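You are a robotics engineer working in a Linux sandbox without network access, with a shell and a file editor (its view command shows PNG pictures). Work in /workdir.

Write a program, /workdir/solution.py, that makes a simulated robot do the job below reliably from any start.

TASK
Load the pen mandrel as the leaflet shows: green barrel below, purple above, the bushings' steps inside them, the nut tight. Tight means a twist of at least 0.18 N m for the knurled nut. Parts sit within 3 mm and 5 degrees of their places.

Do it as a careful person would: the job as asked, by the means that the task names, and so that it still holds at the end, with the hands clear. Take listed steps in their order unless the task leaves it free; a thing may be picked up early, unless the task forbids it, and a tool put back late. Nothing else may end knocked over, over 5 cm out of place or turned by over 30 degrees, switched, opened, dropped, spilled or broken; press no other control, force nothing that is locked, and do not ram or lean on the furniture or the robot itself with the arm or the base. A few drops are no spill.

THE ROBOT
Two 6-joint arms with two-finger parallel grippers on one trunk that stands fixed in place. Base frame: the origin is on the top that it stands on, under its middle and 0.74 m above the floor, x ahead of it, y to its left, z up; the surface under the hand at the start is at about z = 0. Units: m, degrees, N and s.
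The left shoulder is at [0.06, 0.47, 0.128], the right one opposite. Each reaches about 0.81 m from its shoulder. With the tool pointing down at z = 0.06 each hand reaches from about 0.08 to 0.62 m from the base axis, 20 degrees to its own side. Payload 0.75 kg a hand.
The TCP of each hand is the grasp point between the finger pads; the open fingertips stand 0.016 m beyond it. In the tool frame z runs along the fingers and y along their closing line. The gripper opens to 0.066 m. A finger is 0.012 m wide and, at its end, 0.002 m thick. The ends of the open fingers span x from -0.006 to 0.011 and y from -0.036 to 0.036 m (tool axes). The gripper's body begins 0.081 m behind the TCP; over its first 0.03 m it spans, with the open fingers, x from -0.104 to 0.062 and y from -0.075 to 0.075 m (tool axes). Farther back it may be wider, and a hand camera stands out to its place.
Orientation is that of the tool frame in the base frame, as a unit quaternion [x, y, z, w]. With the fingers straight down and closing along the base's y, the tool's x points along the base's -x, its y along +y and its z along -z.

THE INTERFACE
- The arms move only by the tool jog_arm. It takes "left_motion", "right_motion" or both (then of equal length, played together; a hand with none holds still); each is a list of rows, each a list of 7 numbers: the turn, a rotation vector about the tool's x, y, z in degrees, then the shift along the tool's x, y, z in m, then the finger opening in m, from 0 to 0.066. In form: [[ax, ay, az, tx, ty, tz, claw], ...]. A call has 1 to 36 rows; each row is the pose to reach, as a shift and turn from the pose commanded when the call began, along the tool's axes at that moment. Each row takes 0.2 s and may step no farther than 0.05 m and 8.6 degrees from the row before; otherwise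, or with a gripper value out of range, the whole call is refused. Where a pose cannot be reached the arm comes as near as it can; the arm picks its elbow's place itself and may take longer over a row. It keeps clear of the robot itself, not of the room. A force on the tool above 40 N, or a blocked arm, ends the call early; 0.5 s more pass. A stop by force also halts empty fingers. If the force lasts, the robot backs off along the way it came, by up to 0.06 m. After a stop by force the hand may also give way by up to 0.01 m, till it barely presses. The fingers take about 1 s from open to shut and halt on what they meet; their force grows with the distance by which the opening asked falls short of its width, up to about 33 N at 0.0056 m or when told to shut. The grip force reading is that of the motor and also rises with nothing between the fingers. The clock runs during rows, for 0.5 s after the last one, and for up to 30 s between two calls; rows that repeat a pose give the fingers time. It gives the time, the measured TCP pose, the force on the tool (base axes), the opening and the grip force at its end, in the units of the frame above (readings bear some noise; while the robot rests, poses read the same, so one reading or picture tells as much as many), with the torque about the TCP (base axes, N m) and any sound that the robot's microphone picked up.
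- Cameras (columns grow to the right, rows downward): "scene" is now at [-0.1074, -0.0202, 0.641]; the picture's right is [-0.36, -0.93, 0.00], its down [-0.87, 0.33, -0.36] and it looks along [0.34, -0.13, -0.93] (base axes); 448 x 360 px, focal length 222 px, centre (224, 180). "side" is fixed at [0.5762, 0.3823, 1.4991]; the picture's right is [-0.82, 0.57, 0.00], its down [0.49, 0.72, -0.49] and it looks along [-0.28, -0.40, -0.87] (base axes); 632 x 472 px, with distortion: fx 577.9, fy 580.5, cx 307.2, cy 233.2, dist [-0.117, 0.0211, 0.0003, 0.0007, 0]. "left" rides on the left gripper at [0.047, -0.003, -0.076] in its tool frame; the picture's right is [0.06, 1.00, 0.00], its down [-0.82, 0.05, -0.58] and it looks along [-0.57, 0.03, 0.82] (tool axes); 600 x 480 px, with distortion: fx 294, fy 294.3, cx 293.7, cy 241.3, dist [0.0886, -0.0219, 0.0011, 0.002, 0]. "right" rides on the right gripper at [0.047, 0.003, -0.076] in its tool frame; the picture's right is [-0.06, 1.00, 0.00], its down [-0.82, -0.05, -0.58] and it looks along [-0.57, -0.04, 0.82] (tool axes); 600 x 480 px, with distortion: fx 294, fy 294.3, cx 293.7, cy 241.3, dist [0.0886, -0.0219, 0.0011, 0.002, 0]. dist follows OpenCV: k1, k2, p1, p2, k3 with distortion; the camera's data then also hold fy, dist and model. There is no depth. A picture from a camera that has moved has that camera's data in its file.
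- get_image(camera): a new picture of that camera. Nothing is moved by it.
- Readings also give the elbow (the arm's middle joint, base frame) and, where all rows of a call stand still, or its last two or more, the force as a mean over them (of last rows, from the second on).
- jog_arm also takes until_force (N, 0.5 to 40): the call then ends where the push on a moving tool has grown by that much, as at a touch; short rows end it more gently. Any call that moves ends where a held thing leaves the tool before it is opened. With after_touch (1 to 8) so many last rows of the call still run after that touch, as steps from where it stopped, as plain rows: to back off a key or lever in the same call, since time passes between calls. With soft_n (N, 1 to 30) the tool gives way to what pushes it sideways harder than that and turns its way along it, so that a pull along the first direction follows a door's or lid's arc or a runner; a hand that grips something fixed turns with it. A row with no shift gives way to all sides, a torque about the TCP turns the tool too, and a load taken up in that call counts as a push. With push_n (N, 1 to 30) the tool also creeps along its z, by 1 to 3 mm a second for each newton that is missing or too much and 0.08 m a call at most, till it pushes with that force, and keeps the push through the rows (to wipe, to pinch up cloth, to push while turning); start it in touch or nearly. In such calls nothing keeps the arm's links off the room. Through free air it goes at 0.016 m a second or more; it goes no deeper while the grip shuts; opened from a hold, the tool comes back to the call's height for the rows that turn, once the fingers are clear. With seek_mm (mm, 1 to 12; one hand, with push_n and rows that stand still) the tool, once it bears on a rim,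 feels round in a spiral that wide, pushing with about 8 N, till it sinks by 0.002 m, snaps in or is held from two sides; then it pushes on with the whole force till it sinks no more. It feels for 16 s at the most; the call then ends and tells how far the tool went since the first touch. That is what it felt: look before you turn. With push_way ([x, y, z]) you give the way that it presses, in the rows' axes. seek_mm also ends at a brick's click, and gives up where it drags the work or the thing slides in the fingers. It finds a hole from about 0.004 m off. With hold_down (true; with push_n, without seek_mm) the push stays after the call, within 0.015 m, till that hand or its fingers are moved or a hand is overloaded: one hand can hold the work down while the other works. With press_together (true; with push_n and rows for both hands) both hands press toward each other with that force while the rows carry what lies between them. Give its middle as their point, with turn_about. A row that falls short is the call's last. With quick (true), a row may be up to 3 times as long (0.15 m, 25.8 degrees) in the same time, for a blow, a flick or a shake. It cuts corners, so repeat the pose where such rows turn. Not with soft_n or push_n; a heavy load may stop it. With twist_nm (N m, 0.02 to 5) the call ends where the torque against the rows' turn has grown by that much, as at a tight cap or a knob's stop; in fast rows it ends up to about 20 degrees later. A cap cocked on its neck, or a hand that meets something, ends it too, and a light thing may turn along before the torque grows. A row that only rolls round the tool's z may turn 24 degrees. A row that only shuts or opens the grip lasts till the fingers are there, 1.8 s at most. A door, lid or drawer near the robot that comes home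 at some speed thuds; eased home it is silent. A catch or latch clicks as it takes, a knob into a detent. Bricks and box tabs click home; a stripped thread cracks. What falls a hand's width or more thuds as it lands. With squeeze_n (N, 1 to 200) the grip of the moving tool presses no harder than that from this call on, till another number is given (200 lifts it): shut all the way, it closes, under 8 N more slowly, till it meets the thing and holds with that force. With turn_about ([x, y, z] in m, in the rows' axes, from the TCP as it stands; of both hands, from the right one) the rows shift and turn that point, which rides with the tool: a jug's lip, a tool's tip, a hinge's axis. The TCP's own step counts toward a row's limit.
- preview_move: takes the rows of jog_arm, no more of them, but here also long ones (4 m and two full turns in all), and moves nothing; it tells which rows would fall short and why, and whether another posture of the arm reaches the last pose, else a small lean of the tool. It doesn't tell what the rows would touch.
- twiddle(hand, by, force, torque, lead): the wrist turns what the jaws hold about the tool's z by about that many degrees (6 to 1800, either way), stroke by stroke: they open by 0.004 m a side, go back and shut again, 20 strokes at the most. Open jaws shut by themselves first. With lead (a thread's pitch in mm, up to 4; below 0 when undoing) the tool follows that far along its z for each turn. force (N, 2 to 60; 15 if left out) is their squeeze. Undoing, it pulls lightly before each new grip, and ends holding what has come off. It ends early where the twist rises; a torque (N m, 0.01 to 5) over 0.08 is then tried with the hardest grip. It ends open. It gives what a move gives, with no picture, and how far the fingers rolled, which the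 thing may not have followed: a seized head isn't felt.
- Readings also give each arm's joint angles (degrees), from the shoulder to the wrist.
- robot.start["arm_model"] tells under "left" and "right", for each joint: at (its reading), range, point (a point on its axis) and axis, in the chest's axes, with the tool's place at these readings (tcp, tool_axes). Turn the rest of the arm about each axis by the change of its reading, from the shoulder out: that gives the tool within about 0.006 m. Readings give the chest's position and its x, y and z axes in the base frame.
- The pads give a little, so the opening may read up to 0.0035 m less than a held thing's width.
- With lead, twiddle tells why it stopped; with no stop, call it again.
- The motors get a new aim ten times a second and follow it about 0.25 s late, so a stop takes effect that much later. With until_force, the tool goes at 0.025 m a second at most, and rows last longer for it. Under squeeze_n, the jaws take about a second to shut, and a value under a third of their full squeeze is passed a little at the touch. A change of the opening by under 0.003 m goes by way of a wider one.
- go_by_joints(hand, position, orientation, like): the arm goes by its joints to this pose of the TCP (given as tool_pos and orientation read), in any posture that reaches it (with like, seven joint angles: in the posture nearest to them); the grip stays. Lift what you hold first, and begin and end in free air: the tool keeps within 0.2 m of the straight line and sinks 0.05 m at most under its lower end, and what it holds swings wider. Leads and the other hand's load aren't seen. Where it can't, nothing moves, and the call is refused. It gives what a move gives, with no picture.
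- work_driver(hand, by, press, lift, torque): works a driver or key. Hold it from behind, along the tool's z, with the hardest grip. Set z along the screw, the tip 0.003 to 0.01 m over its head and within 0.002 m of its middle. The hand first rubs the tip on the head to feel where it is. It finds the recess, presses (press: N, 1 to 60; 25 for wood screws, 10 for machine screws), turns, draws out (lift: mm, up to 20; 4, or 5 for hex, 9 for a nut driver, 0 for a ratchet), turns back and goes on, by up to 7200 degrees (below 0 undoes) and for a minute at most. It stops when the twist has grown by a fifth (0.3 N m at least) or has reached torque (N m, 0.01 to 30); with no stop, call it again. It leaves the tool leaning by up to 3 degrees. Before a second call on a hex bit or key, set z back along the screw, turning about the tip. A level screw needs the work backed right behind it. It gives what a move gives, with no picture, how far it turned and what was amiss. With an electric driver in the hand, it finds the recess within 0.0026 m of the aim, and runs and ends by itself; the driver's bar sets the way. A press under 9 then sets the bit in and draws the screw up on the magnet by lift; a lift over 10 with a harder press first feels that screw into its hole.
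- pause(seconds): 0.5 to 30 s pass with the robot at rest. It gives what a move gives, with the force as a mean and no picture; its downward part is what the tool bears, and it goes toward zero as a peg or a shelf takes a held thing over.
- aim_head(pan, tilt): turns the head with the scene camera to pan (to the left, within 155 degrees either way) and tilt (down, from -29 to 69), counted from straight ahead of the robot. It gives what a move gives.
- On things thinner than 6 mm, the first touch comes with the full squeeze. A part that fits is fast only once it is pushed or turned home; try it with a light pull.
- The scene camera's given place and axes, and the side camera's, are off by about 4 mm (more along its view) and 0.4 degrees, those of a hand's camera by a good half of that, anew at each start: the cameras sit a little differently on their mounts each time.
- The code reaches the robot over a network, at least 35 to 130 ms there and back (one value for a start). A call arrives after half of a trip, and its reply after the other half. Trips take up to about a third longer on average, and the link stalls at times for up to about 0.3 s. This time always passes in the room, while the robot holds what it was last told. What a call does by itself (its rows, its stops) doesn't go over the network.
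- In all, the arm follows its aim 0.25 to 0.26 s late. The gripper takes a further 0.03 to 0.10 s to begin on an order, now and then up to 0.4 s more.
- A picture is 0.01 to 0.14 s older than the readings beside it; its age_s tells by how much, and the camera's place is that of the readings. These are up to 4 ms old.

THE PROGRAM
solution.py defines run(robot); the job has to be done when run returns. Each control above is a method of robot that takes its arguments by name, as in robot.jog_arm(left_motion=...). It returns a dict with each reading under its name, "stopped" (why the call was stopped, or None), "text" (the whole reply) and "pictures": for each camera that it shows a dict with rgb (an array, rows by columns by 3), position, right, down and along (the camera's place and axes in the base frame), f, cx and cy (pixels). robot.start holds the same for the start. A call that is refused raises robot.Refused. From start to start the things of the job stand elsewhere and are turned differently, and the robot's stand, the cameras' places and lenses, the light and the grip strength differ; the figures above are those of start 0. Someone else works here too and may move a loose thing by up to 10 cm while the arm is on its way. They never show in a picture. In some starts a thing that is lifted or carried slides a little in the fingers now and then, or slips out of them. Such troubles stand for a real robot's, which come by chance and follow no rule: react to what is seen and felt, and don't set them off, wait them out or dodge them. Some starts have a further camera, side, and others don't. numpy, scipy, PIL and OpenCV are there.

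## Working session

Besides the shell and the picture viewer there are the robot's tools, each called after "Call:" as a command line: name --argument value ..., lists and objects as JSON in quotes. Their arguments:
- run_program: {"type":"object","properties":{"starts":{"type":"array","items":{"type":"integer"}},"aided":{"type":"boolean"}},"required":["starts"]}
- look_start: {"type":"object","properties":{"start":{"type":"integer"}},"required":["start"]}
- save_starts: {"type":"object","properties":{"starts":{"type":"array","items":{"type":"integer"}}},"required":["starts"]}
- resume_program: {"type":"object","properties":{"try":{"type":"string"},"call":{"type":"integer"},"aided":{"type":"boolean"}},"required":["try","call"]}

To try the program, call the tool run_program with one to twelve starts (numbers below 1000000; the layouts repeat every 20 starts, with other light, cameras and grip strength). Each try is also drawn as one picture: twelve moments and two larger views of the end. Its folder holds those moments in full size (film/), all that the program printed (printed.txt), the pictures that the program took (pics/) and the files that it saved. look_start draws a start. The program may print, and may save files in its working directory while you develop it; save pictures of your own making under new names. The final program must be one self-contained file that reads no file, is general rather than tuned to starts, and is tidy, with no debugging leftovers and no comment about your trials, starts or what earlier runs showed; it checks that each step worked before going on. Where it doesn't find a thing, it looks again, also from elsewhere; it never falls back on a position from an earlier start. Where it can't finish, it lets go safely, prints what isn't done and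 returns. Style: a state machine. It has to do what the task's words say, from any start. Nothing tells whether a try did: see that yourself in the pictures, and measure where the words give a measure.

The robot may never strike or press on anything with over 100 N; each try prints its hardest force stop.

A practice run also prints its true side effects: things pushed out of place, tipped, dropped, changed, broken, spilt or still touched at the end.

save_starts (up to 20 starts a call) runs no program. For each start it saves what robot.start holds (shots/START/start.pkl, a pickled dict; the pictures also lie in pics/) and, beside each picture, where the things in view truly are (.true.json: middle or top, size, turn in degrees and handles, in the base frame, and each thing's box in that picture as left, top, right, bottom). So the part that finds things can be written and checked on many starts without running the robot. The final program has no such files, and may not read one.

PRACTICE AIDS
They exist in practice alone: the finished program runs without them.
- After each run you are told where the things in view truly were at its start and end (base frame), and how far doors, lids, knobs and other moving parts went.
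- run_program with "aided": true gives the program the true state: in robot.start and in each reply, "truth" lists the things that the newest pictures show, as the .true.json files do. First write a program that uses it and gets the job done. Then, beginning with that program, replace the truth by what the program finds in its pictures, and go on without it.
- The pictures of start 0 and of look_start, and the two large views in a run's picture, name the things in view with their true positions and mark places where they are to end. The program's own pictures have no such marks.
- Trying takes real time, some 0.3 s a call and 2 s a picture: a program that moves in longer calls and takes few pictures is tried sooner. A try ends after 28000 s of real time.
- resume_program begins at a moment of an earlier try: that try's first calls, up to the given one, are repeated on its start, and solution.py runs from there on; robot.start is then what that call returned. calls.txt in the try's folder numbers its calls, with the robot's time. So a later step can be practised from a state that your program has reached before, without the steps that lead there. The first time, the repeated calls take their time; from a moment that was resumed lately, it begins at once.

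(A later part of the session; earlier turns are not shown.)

```bash
cd /workdir && ls -la . src dev runs 2>/dev/null | head -120
```

```text
.:
total 52
drwxr-xr-x  9 agent agent 4096 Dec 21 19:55 .
drwxr-xr-x 22 root  root  4096 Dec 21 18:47 ..
drwxr-xr-x  2 agent agent 4096 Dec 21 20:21 dev
drwxr-xr-x  2 agent agent 4096 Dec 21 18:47 pics
drwxr-xr-x 14 agent agent 4096 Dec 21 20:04 runs
drwxr-xr-x 22 agent agent 4096 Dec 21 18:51 shots
-rw-r--r--  1 agent agent 6855 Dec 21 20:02 solution.py
drwxr-xr-x  2 agent agent 4096 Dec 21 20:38 src
drwxr-xr-x  3 agent agent 4096 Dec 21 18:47 start0
-rw-r--r--  1 agent agent  611 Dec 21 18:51 tools_show.py
drwxr-xr-x  2 agent agent 4096 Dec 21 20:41 view

dev:
total 137124
drwxr-xr-x 2 agent agent      4096 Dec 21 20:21 .
drwxr-xr-x 9 agent agent      4096 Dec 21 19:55 ..
-rw-r--r-- 1 agent agent      2186 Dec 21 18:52 base.py
-rw-r--r-- 1 agent agent       401 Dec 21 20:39 cal1.pkl
-rw-r--r-- 1 agent agent       401 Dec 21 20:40 cal14.pkl
-rw-r--r-- 1 agent agent       401 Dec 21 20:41 cal16.pkl
-rw-r--r-- 1 agent agent       401 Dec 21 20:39 cal2.pkl
-rw-r--r-- 1 agent agent       401 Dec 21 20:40 cal3.pkl
-rw-r--r-- 1 agent agent       401 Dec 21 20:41 cal6.pkl
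-rw-r--r-- 1 agent agent      2070 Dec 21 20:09 dbg.py
-rw-r--r-- 1 agent agent      1162 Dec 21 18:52 e1.py
-rw-r--r-- 1 agent agent      1728 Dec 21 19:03 e2.py
-rw-r--r-- 1 agent agent      1084 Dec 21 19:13 e3.py
-rw-r--r-- 1 agent agent      1449 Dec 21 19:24 e4.py
-rw-r--r-- 1 agent agent      2832 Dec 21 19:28 e5.py
-rw-r--r-- 1 agent agent       470 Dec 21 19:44 e6.py
-rw-r--r-- 1 agent agent      1748 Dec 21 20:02 e7.py
-rw-r--r-- 1 agent agent 108013029 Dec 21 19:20 fdata.pkl
-rw-r--r-- 1 agent agent  32235859 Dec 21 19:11 fit0.pkl
-rw-r--r-- 1 agent agent      3637 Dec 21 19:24 hand.py
-rw-r--r-- 1 agent agent      2092 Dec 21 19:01 kin.py
-rw-r--r-- 1 agent agent      1470 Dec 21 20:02 logwrap.py
-rw-r--r-- 1 agent agent       822 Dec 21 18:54 mont.py
-rw-r--r-- 1 agent agent       654 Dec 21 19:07 t1.py
-rw-r--r-- 1 agent agent      1344 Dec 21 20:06 t10.py
-rw-r--r-- 1 agent agent       447 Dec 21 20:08 t11.py
-rw-r--r-- 1 agent agent       532 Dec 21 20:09 t12.py
-rw-r--r-- 1 agent agent      1213 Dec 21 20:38 t13.py
-rw-r--r-- 1 agent agent      3040 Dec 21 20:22 t14.py
-rw-r--r-- 1 agent agent       630 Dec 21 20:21 t15.py
-rw-r--r-- 1 agent agent      3774 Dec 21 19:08 t2.py
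-rw-r--r-- 1 agent agent      2160 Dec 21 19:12 t3.py
-rw-r--r-- 1 agent agent       647 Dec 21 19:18 t4.py
-rw-r--r-- 1 agent agent       767 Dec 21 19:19 t5.py
-rw-r--r-- 1 agent agent      2176 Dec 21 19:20 t6.py
-rw-r--r-- 1 agent agent      2851 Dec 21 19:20 t6b.py
-rw-r--r-- 1 agent agent       834 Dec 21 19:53 t7.py
-rw-r--r-- 1 agent agent      3465 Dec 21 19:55 t8.py
-rw-r--r-- 1 agent agent       718 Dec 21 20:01 t9.py
-rw-r--r-- 1 agent agent      4304 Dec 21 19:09 vis.py

runs:
total 56
drwxr-xr-x 14 agent agent 4096 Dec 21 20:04 .
drwxr-xr-x  9 agent agent 4096 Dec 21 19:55 ..
drwxr-xr-x  4 agent agent 4096 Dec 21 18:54 002_start0
drwxr-xr-x  4 agent agent 4096 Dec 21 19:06 003_start0
drwxr-xr-x  4 agent agent 4096 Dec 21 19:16 004_start0
drwxr-xr-x  4 agent agent 4096 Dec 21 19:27 005_start0
drwxr-xr-x  4 agent agent 4096 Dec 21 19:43 006_start0
drwxr-xr-x  4 agent agent 4096 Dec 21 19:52 007_start0
drwxr-xr-x  4 agent agent 4096 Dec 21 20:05 008_start1
drwxr-xr-x  4 agent agent 4096 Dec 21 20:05 008_start14
drwxr-xr-x  4 agent agent 4096 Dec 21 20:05 008_start16
drwxr-xr-x  4 agent agent 4096 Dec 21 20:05 008_start2
drwxr-xr-x  4 agent agent 4096 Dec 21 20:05 008_start3
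drwxr-xr-x  4 agent agent 4096 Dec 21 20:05 008_start6

src:
total 52
drwxr-xr-x 2 agent agent  4096 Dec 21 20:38 .
drwxr-xr-x 9 agent agent  4096 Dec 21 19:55 ..
-rw-r--r-- 1 agent agent  7610 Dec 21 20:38 a_geometry.py
-rw-r--r-- 1 agent agent  2737 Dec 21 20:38 b_things.py
-rw-r--r-- 1 agent agent  5729 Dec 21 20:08 c_picture.py
-rw-r--r-- 1 agent agent 10985 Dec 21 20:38 d_arm.py
-rw-r--r-- 1 agent agent  4977 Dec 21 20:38 e_scene.py
-rw-r--r-- 1 agent agent  1767 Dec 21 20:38 f_parts.py
```

```bash
cd /workdir && cat src/a_geometry.py src/b_things.py
```

```text
"""Loads a pen mandrel with the right arm.

The arm's readings are first corrected against the hand camera. Then each part is found, picked up,
threaded on the rod, carried down to its seat and checked, and last the nut is screwed tight.
"""
from dataclasses import dataclass, field

import cv2
import numpy as np
from scipy import ndimage
from scipy.optimize import least_squares
from scipy.spatial.transform import Rotation

UP = np.array([0.0, 0.0, 1.0])
MM = 0.001


# ---------------------------------------------------------------- geometry

def unit(v):
    return v / (np.linalg.norm(v, axis=-1, keepdims=True) + 1e-12)


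def turn(rotvec):
    return Rotation.from_rotvec(rotvec).as_matrix()


def rotvec(matrix):
    return Rotation.from_matrix(matrix).as_rotvec()


def heading(yaw):
    return np.array([np.cos(np.radians(yaw)), np.sin(np.radians(yaw)), 0.0])


def bearing(v):
    return float(np.degrees(np.arctan2(v[1], v[0])))


def angle(a, b):
    return float(np.degrees(np.arccos(np.clip(unit(a) @ unit(b), -1, 1))))


def at_height(p, z):
    return np.array([p[0], p[1], z])


def tool_axes(yaw, lean=0.0):
    """The tool pointing down with its camera looking toward yaw; lean swings the fingers that way."""
    return Rotation.from_euler("ZY", [yaw, 180 - lean], degrees=True).as_matrix()


def line(a, b, count):
    """Points along an edge, each row with the edge's direction: [x, y, z, dx, dy, dz]."""
    a, b = np.asarray(a, float), np.asarray(b, float)
    share = (np.arange(count)[:, None] + 0.5) / count
    return np.hstack([a + (b - a) * share, np.tile(unit(b - a), (count, 1))])


def slab_edges(middle, yaw, length, width, bottom, top, eye, pitch):
    """The edges of a flat box that can be seen from eye."""
    along, across = heading(yaw) * length / 2, heading(yaw + 90) * width / 2
    edges = []
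    for out, half in ((along, across), (across, -along), (-along, -across), (-across, along)):
        faces_eye = (eye - middle - out) @ out > 0
        heights = [top] if not faces_eye else [bottom] if top - bottom < 4 * MM else [bottom, top]
        for z in heights:
            mid = at_height(middle, z) + out
            edges.append(line(mid - half, mid + half, int(2 * np.linalg.norm(half) / pitch)))
    return np.vstack(edges)


def twist(position, axes, to_position, to_axes):
    """The turn and the shift that lead from one pose to another."""
    return np.concatenate([rotvec(to_axes @ axes.T), to_position - position])


def twisted(position, axes, by):
    return position + by[3:], turn(by[:3]) @ axes


def moved(edges, by, centre):
    """Edge rows after a twist about centre; several twists give as many copies."""
    by = np.asarray(by)
    back = np.swapaxes(turn(by[..., :3]), -1, -2)
    return np.concatenate([(edges[:, :3] - centre) @ back + centre + by[..., None, 3:], edges[:, 3:] @ back], axis=-1)


def shifted(edges, by):
    """Edge rows after a level shift or one in space; several shifts give as many copies."""
    by = np.asarray(by)
    return edges + np.concatenate([by, np.zeros((*by.shape[:-1], 6 - by.shape[-1]))], axis=-1)[..., None, :]


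def grid(reach, pitch):
    ticks = pitch * np.arange(-round(reach / pitch), round(reach / pitch) + 1)
    return np.stack(np.meshgrid(ticks, ticks), axis=-1).reshape(-1, 2)


def tamed(misfit, scale):
    """Residuals whose squares grow only slowly beyond scale, so that stray matches count little."""
    return np.sign(misfit) * scale * np.sqrt(np.log1p((misfit / scale) ** 2))


def climb(score, spread, widths, count=500):
    """The offsets, within about spread, that score best: found by sampling ever more narrowly."""
    draw = np.random.default_rng(0).multivariate_normal
    middle, scatter = np.zeros(len(spread)), np.eye(len(spread))
    for width in widths:
        trials = draw(middle, scatter, count)
        merit = score(trials * spread, width) * np.exp(-0.01 * (trials ** 2).sum(axis=1))
        best = trials[np.argsort(-merit)[:count // 12]]
        middle, scatter = best[:count // 24].mean(axis=0), 1.3 * np.cov(best.T) + 0.0004 * np.eye(len(spread))
    return middle * spread


class Body:
    """A turned shape, given in mm: outline (radius, height) from foot to top, sharp rims, and bore."""

    def __init__(self, outline, rims, bore=0.0, pitch=1.5):
        self.radii, self.heights = np.array(outline, float).T * MM
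        self.rims = np.array(rims, float).reshape(-1, 2) * MM
        self.bore, self.pitch = bore * MM, pitch * MM
        self.length, self.radius = self.heights[-1], self.radii.max()

    def hides(self, points, foot, axis, eye):
        """Which of the points lie behind this body."""
        steps = np.geomspace(0.7 * MM, 0.22, 48)[:, None, None]
        steps = np.minimum(steps, np.linalg.norm(eye - points, axis=1)[:, None])
        probes = points + steps * unit(eye - points) - foot
        height = probes @ axis
        radius = np.linalg.norm(probes - height[..., None] * axis, axis=-1)
        skin = 0.15 * MM
        inside = ((height > skin) & (height < self.length - skin) & (radius > self.bore)
                  & (radius < np.interp(height, self.heights, self.radii) - skin))
        return inside.any(axis=0)

    def edges(self, foot, axis, eye):
        """The silhouette and the rims that can be seen from eye."""
        eye_height = (eye - foot) @ axis
        near = eye - foot - eye_height * axis
        distance, near = np.linalg.norm(near) + 1e-9, unit(near)
        side = np.cross(axis, near)
        edges = []
        for r0, r1, h0, h1 in zip(self.radii, self.radii[1:], self.heights, self.heights[1:]):
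            count = int((h1 - h0) / self.pitch)
            if not count:
                continue
            slope = (r1 - r0) / (h1 - h0)
            h = h0 + (h1 - h0) * (np.arange(count)[:, None] + 0.5) / count
            r = r0 + slope * (h - h0)
            cos = (r + slope * (eye_height - h)) / distance
            for sign in (-1, 1):
                out = cos * near + sign * np.sqrt(np.maximum(1 - cos ** 2, 0)) * side
                rows = np.hstack([foot + r * out + h * axis, unit(axis + slope * out)])
                edges.append(rows[np.abs(cos[:, 0]) < 0.97])
        for r, h in self.rims:
            count = max(12, int(2 * np.pi * r / self.pitch))
            a = 2 * np.pi * (np.arange(count)[:, None] + 0.5) / count
            out = np.cos(a) * near + np.sin(a) * side
            edges.append(np.hstack([foot + r * out + h * axis, np.cross(axis, out)]))
        edges = np.vstack(edges)
        return edges[~self.hides(edges[:, :3], foot, axis, eye)]


@dataclass
class Solid:
    """A body at a place."""
    body: Body
    foot: np.ndarray
    axis: np.ndarray = field(default_factory=UP.copy)

    @property
    def middle(self):
        return self.foot + self.axis * self.body.length / 2

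    @property
    def top(self):
        return self.foot + self.axis * self.body.length

    def edges(self, eye, others=()):
        return unhidden(self.body.edges(self.foot, self.axis, eye), eye, others)

    def moved(self, by, centre):
        row = moved(np.concatenate([self.foot, self.axis])[None], by, centre)[0]
        return Solid(self.body, row[:3], row[3:])

    def into(self, position, axes):
        return Solid(self.body, (self.foot - position) @ axes, self.axis @ axes)

    def out_of(self, position, axes):
        return Solid(self.body, position + axes @ self.foot, axes @ self.axis)


def unhidden(edges, eye, solids):
    for solid in solids:
        edges = edges[~solid.body.hides(edges[:, :3], solid.foot, solid.axis, eye)]
    return edges


# ---------------------------------------------------------------- the things

BOARD_LENGTH, BOARD_WIDTH, BOARD_TOP = 0.56, 0.16, 0.014
MAT_WIDTH, MAT_TOP = 0.14, 0.016

DISC = Body([(60, 0), (60, 18.5), (56, 22.2)], [(60, 0), (60, 18.5), (56, 22.2)], pitch=5)
COLLAR = Body([(11, 0), (11, 11.8)], [(11, 11.8)], pitch=3)
SHAFT = Body([(3.08, 0), (3.08, 171)], [], pitch=4)
THREAD = Body([(3.08, 0), (3.08, 14.7), (1.9, 16)], [(3.08, 14.7)], pitch=1)
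THREAD_PITCH = 1.27
STEP = 7 * MM


@dataclass(eq=False)
class Kind:
    """A kind of part, with its foot being the end that goes on the rod first."""
    name: str
    body: Body
    colour: str
    grip: float             # height of the grasp point over the foot
    sunk: float = 0.0       # how far the foot goes into the part below it
    socketed: bool = False  # whether it is kept with its step in a socket


def barrel(length):
    heights = np.linspace(0, length, 10)
    radii = 10 - 1.5 * (2 * heights / length - 1) ** 2
    return Body(list(zip(radii, heights)), [(8.5, 0), (8.5, length), (5.45, 0), (5.45, length)], bore=5.3)


def bushing(step_below, step_above):
    low = 7 * step_below
    high = low + 14
    outline, rims = [(7.5, low), (7.5, high)], [(7.5, low), (7.5, high), (3.8, 0), (3.8, high + 7 * step_above)]
    if step_below:
        outline, rims = [(4.2, 0), (5.1, 2), (5.1, 7), *outline], [*rims, (5.1, low)]
    if step_above:
        outline, rims = [*outline, (5.1, high), (5.1, high + 5), (4.2, high + 7)], [*rims, (5.1, high)]
    return Body(outline, rims, bore=3.2, pitch=1.2)


SPACER = Kind("black spacer", Body([(9, 0), (9, 20)], [(9, 0), (9, 20), (3.85, 0), (3.85, 20)], 3.2), "black", 0.020)
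STEP_UP = Kind("lower end bushing", bushing(False, True), "steel", 0.020)
DOUBLE = Kind("double bushing", bushing(True, True), "steel", 0.027, STEP, socketed=True)
STEP_DOWN = Kind("upper end bushing", bushing(True, False), "steel", 0.027, STEP, socketed=True)
GREEN = Kind("green barrel", barrel(54), "green", 0.036, STEP)
PURPLE = Kind("purple barrel", barrel(44), "purple", 0.031, STEP)
NUT = Kind("knurled nut", Body([(8, 0), (8, 6), (13.4, 6), (13.4, 18)],
                               [(8, 0), (13.4, 6), (13.4, 18), (3.8, 0), (3.8, 18)], 3.0), "brass", 0.021)
ORDER = (SPACER, STEP_UP, GREEN, DOUBLE, PURPLE, STEP_DOWN, SPACER, NUT)

COLOURS = {
    "green": lambda red, blue, light: (red < -0.15) & (blue < -0.15),
    "purple": lambda red, blue, light: (red > 0.1) & (blue > 0.2),
    "brass": lambda red, blue, light: (red > 0.05) & (blue < -0.65),
    "black": lambda red, blue, light: (np.abs(red) < 0.17) & (np.abs(blue) < 0.24) & (light < 4.6),
    "steel": lambda red, blue, light: (np.abs(red) < 0.14) & (np.abs(blue) < 0.16),
}
```

```bash
cd /workdir && cat src/c_picture.py src/d_arm.py
```

```text
# ---------------------------------------------------------------- pictures

class Picture:
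    """A picture with its lens and its camera's pose, and the search for a model's edges in it."""

    def __init__(self, data):
        self.rgb = data["rgb"]
        self.eye = np.array(data["position"], float)
        self.axes = Rotation.from_matrix(np.array([data["right"], data["down"], data["along"]]).T).as_matrix()
        self.focal = np.array([data["f"], data.get("fy", data["f"])])
        self.centre = np.array([data["cx"], data["cy"]])
        self.dist = np.array(data.get("dist", np.zeros(5)), float)
        self.size = np.array(self.rgb.shape[1::-1])
        self.tone = cv2.GaussianBlur(16 * np.sqrt(self.rgb.astype(np.float32) + 4), (0, 0), 0.7)
        light = np.log(cv2.GaussianBlur(self.rgb.astype(np.float32), (0, 0), 0.7) + 6)
        self.red, self.blue, self.light = light[..., 0] - light[..., 1], light[..., 2] - light[..., 1], light[..., 1]
        self.blocked = np.zeros(self.rgb.shape[:2], bool)

    def project(self, points):
        local = (points - self.eye) @ self.axes
        depth = np.maximum(local[..., 2], MM)
        x, y = local[..., 0] / depth, local[..., 1] / depth
        k1, k2, p1, p2, k3 = self.dist
        r2 = np.minimum(x * x + y * y, 2.5)
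        gain = 1 + r2 * (k1 + r2 * (k2 + r2 * k3))
        u = x * gain + 2 * p1 * x * y + p2 * (r2 + 2 * np.minimum(x * x, 2.5))
        v = y * gain + 2 * p2 * x * y + p1 * (r2 + 2 * np.minimum(y * y, 2.5))
        return np.clip(np.stack([u, v], axis=-1) * self.focal + self.centre, -3000, 3000)

    def on_plane(self, pixel, z):
        """Where the ray through a pixel meets the level plane at z; None if it never does."""
        matrix = np.array([[self.focal[0], 0, self.centre[0]], [0, self.focal[1], self.centre[1]], [0, 0, 1]])
        ideal = cv2.undistortPoints(np.array([[pixel]], float), matrix, self.dist).ravel()
        ray = self.axes @ np.append(ideal, 1)
        return self.eye + ray * (z - self.eye[2]) / ray[2] if ray[2] < -0.05 else None

    def shows(self, pixels):
        inside = ((pixels > 2) & (pixels < self.size - 3)).all(axis=-1)
        index = np.clip(pixels, 0, self.size - 1).astype(int)
        return inside & ~self.blocked[index[..., 1], index[..., 0]]

    @staticmethod
    def sample(image, pixels):
        flat = pixels.reshape(-1, pixels.shape[-2], 2).astype(np.float32)
        values = cv2.remap(image, flat[..., 0], flat[..., 1], cv2.INTER_LINEAR, borderMode=cv2.BORDER_REPLICATE)
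        return values.reshape(pixels.shape[:-1] + image.shape[2:])

    def trace(self, edges):
        """The pixels of edge points, and the unit normals there."""
        pixels = self.project(edges[..., :3])
        along = unit(self.project(edges[..., :3] + 1e-4 * edges[..., 3:]) - pixels)
        return pixels, np.stack([-along[..., 1], along[..., 0]], axis=-1)

    def support(self, edges, width=1.0):
        """How well each set of edge points lies on edges of the picture that run the same way, 0 to 1."""
        pixels, normals = self.trace(edges)
        along = normals[..., ::-1] * [1, -1]
        across, lengthwise = (np.linalg.norm(self.sample(self.tone, pixels + width * way)
                                             - self.sample(self.tone, pixels - width * way), axis=-1)
                              for way in (normals, along))
        step = np.maximum(across - lengthwise - 1.5 * width, 0)
        shown = self.shows(pixels)
        return (step / (step + 10) * shown).sum(axis=-1) / np.maximum(shown.sum(axis=-1), 0.4 * shown.shape[-1])

    def match(self, edges, reach):
        """For each edge point the picture's edge within reach pixels: its place, normal and weight."""
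        pixels, normals = self.trace(edges)
        offsets = np.arange(-reach - 1, reach + 1.01, 0.5)
        probes = pixels[:, None] + offsets[:, None] * normals[:, None]
        along = (normals[:, ::-1] * [1, -1])[:, None]
        tone = sum(self.sample(self.tone, probes + k * along) for k in (-1, 0, 1)) / 3
        slope = np.linalg.norm(tone[:, 2:] - tone[:, :-2], axis=2)
        before, here, after = slope[:, :-2], slope[:, 1:-1], slope[:, 2:]
        offsets = offsets[2:-2]
        merit = np.minimum(here, 25) * np.exp(-(offsets / reach) ** 2) * ((here >= before) & (here >= after))
        best = np.arange(len(edges)), merit.argmax(axis=1)
        bend = np.minimum(before[best] - 2 * here[best] + after[best], -1e-6)
        offset = offsets[best[1]] + np.clip(0.25 * (before[best] - after[best]) / bend, -0.25, 0.25)
        weight = np.clip((here[best] - 2) / 8, 0, 1) * (merit[best] > 0) * self.shows(pixels)
        return pixels + offset[:, None] * normals, normals, weight

    def misfit(self, edges, matches):
        targets, normals, weight = matches
        return ((self.project(edges[:, :3]) - targets) * normals).sum(axis=1) * weight


    def agreement(self, edges):
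        """The share of the edge points in view that lie within a pixel of an edge of the picture."""
        targets, normals, weight = self.match(edges, 2.5)
        near = np.abs(self.misfit(edges, (targets, normals, 1))) < 1
        return (near & (weight > 0.25)).sum() / max(self.shows(self.project(edges[:, :3])).sum(), 20)

    def blobs(self, mask, least):
        """The middle pixel and the area of each patch of a mask."""
        _, _, stats, middles = cv2.connectedComponentsWithStats((mask & ~self.blocked).astype(np.uint8))
        return [(middle, area) for middle, area in zip(middles[1:], stats[1:, 4]) if area >= least]

    def scale(self, point):
        """Pixels to the metre at a point."""
        return self.focal[0] / max((point - self.eye) @ self.axes[:, 2], MM)


# ---------------------------------------------------------------- the arm

class Trouble(Exception):
    """A step did not work."""


class Lost(Trouble):
    """The held part has left the fingers."""


class Arm:
    """The right arm. Its poses are the readings, corrected by what the hand camera has shown."""

    # How far each joint trails its command; for the shoulder, per metre of reach.
    PLAY = np.radians([0.2, 1.7, 0.58, 0.17, 0.25, 0.2])
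    # The likely size of the errors: joint offsets, sag, the camera's tilt, the base's tilt and height.
    ERRORS = np.append(np.radians([1.5, 1.5, 2, 2, 4] + [2] * 3 + [0.4] * 3 + [0.4] * 2), 2 * MM)
    WIDE = 0.066

    def __init__(self, robot):
        self.robot = robot
        model, chest = robot.start["arm_model"]["right"], np.array(robot.start["chest position"])
        self.real = [i for i, axis in enumerate(model["axis"]) if any(axis)]
        self.home = np.radians(model["at"])[self.real]
        self.home_tool = model["tcp"] + chest, Rotation.from_matrix(np.transpose(model["tool_axes"])).as_matrix()
        self.hinges = unit(np.array(model["axis"])[self.real])
        self.pivots = np.array(model["point"])[self.real] + chest
        self.shoulder = self.pivots[1]
        self.errors = np.zeros(len(self.ERRORS))
        self.lag = np.zeros(6)
        self.claw = self.WIDE
        self.held = None
        self.read(robot.start)
        self.mounts = []
        self.note_mount(Picture(robot.start["pictures"]["right"]))
        self.eye, self.view = self.nominal_eye, self.nominal_view

    # Kinematics

    def forward(self, joints):
        """The tool's position and axes at these joint angles, and its twist for a turn of each joint."""
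        axes, shift, hinges, pivots = np.eye(3), np.zeros(3), [], []
        for hinge, pivot, step in zip(self.hinges, self.pivots, turn(self.hinges * (joints - self.home)[:, None])):
            hinges.append(axes @ hinge)
            pivots.append(axes @ pivot + shift)
            axes, shift = axes @ step, shift + axes @ (pivot - step @ pivot)
        position = axes @ self.home_tool[0] + shift
        return position, axes @ self.home_tool[1], np.hstack([hinges, np.cross(hinges, position - pivots)]).T

    @staticmethod
    def joint_steps(jacobian, by):
        weights = np.array([0.2] * 3 + [1] * 3)
        weighted = jacobian * weights[:, None]
        return np.linalg.solve(weighted.T @ weighted + 4e-5 * np.eye(6), weighted.T @ (by * weights))

    def correction(self, joints, errors):
        """The shift and turn that take the tool from where it is read to where it is."""
        position, axes, jacobian = self.forward(joints)
        weight = -(jacobian[3:].T + np.cross(jacobian[:3].T, axes[:, 2] * -0.12))[:, 2]
        offsets = np.append(0, errors[:5])
        offsets[[1, 2, 4]] += errors[5:8] * weight[[1, 2, 4]]
        true_position, true_axes, _ = self.forward(joints + offsets)
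        tilt = turn([*errors[11:13], 0])
        true_position = self.shoulder + tilt @ (true_position - self.shoulder) + errors[13] * UP
        spin = tilt @ true_axes @ axes.T
        return true_position - spin @ position, spin

    def true_pose(self, reading, errors):
        joints, position, axes = reading
        shift, spin = self.correction(joints, errors)
        return shift + spin @ position, spin @ axes

    def read(self, reply):
        self.reading = (np.radians(reply["right_joint angles"])[self.real], np.array(reply["right_tool_pos"]),
                        Rotation.from_quat(reply["right_orientation"]).as_matrix())
        self.force = np.array(reply["right_ft_force"])
        self.opening = reply["right_opening"]

    @property
    def pose(self):
        return self.true_pose(self.reading, self.errors)

    @property
    def position(self):
        return self.pose[0]

    @property
    def axes(self):
        return self.pose[1]

    def outward(self, point):
        return bearing(point - self.shoulder)

    # Motion

    def play(self, position):
        return self.PLAY * [1, np.linalg.norm((position - self.shoulder)[:2]), 1, 1, 1, 1]

    def plan(self, poses):
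        """Rows through these poses, each leading the joints by their play; and the lead and travel at the end."""
        joints, lag, travel, last = self.reading[0], self.lag, np.zeros(6), self.pose
        jacobian = self.forward(joints)[2]
        origin, frame = twisted(*self.reading[1:], jacobian @ lag)
        rows = []
        for pose in poses:
            steps = self.joint_steps(jacobian, twist(*last, *pose))
            joints, travel, last = joints + steps, travel * (travel * steps > 0) + steps, pose
            shift, spin = self.correction(joints, self.errors)
            aim = spin.T @ (pose[0] - shift), spin.T @ pose[1]
            *reached, jacobian = self.forward(joints)
            joints = joints + self.joint_steps(jacobian, twist(*reached, *aim))
            lag = np.clip(lag + 8 * steps, -self.play(pose[0]), self.play(pose[0]))
            position, axes = twisted(*aim, jacobian @ lag)
            rows.append([*np.degrees(rotvec(frame.T @ axes)), *(position - origin) @ frame, self.claw])
        return np.array(rows).tolist(), lag, travel

    def path(self, poses, pace, spin=6.5):
        """Poses on straight lines through the given ones, at most pace metres and spin degrees apart."""
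        steps, last = [], self.pose
        for pose in poses:
            by = twist(*last, *pose)
            count = int(max(np.linalg.norm(by[3:]) / pace, np.degrees(np.linalg.norm(by[:3])) / spin)) + 1
            steps += [twisted(*last, by * (k + 1) / count) for k in range(count)]
            last = pose
        return steps

    def call(self, control, **arguments):
        """Uses a control of the robot. Tells whether it ran to its end, and keeps the reply."""
        self.reply = control(**arguments)
        self.read(self.reply)
        finished = not self.reply["stopped"] and "out of reach" not in self.reply["text"]
        if not finished:
            self.lag = np.zeros(6)
        if self.held and self.opening < self.held.body.radius:
            raise Lost("the part left the fingers")
        return finished

    def follow(self, poses, **options):
        """Takes the tool through these poses, one to a row. Tells whether it got to the last."""
        for first in range(0, len(poses), 30):
            part = poses[first:first + 30]
            rows, lag, travel = self.plan(part)
            if not self.call(self.robot.jog_arm, right_motion=rows, **options):
                return False
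            play = self.play(self.position)
            short = self.joint_steps(self.forward(self.reading[0])[2], twist(*self.pose, *part[-1]))
            self.lag = np.where(np.abs(travel) > 2 * play, lag, np.clip(lag + short, -play, play))
        return True

    def move(self, *poses, pace=0.035, **options):
        return self.follow(self.path(poses, pace), **options)

    def settle(self, pose, within=0.7 * MM, tries=5):
        """Nudges the tool till it is at the pose. Tells whether it is."""
        for attempt in range(tries + 1):
            off = twist(*self.pose, *pose)
            if np.linalg.norm(off * [0.05, 0.05, 0.02, 1, 1, 0.5]) < within:
                return True
            if attempt == tries or not self.move(pose):
                break
        return np.linalg.norm(off[3:]) < 3 * within

    def stay(self, rows, **options):
        return self.call(self.robot.jog_arm, right_motion=[[0, 0, 0, 0, 0, 0, self.claw]] * rows, **options)

    def grip(self, claw, **options):
        self.claw = claw
        self.stay(3, **options)

    def in_reach(self, *poses):
        rows = self.plan(self.path(poses, 0.06, 20))[0]
        return "every row is in reach" in self.robot.preview_move(right_motion=rows[-36:])["text"]

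    # The hand camera

    def note_mount(self, picture):
        """Averages where the robot believes its camera to sit on the tool."""
        _, position, axes = self.reading
        self.mounts.append(((picture.eye - position) @ axes, axes.T @ picture.axes))
        eyes, views = zip(*self.mounts)
        self.nominal_eye = np.mean(eyes, axis=0)
        self.nominal_view = Rotation.from_matrix(np.array(views)).mean().as_matrix()

    def picture(self, data=None):
        picture = Picture(data or self.robot.get_image(camera="right")["pictures"]["right"])
        self.note_mount(picture)
        axes = picture.axes @ self.nominal_view.T
        picture.reading = self.reading = self.reading[0], picture.eye - axes @ self.nominal_eye, axes
        self.place(picture, self.errors)
        self.mask_fingers(picture)
        return picture

    def place(self, picture, errors):
        """Sets a picture's camera where these errors of the arm put it."""
        position, axes = self.true_pose(picture.reading, errors)
        axes = axes @ turn(errors[8:11])
        picture.eye, picture.axes = position + axes @ self.eye, axes @ self.view

    def finger_corners(self):
        """For each finger, in the tool frame: up its inner edge, its two tip corners, up its outer edge."""
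        corners = np.array([[-15.6, 4.1, -24], [-0.7, -0.1, 16], [9.6, -0.1, 16], [12.1, 14.1, -4]]) * MM
        corners[:, 1] += self.opening / 2
        return corners * [1, -1, 1], corners

    def mask_fingers(self, picture):
        mask = np.zeros(picture.blocked.shape, np.uint8)
        width, height = picture.size
        position, axes = self.pose
        for corners, side in zip(self.finger_corners(), (0, width)):
            inner, near_tip, far_tip, _ = picture.project(position + corners @ axes.T)
            base = near_tip + (inner - near_tip) * (height - near_tip[1]) / (inner[1] - near_tip[1])
            outline = [base, near_tip, far_tip, (side, far_tip[1] + 20), (side, height)]
            cv2.fillPoly(mask, [np.round(outline).astype(np.int32)], 1)
        picture.blocked = cv2.dilate(mask, np.ones((5, 5), np.uint8)) > 0

    def find_fingers(self, picture):
        """Learns from the fingers' outline where the camera really sits. Tells if the outline fits."""
        edges = np.vstack([line(a + (b - a) * 0.1, b + (a - b) * 0.1, 14) for corners in self.finger_corners()
                           for a, b in zip(corners, corners[1:])])
        picture.eye, picture.axes, picture.blocked = self.eye, self.view, picture.blocked & False
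        shift = climb(lambda trials, width: picture.support(shifted(edges, -trials), width),
                      np.full(3, 3 * MM), (6, 5, 4, 3, 2, 1.5))
        for reach in (4, 2, 2):
            matches = picture.match(shifted(edges, -shift), reach)
            shift = least_squares(lambda x: picture.misfit(shifted(edges, -x), matches), shift,
                                  loss="cauchy", f_scale=0.4, x_scale=MM).x
        fits = picture.agreement(shifted(edges, -shift)) > 0.6
        if fits:
            self.eye = self.eye + shift
        return fits
```

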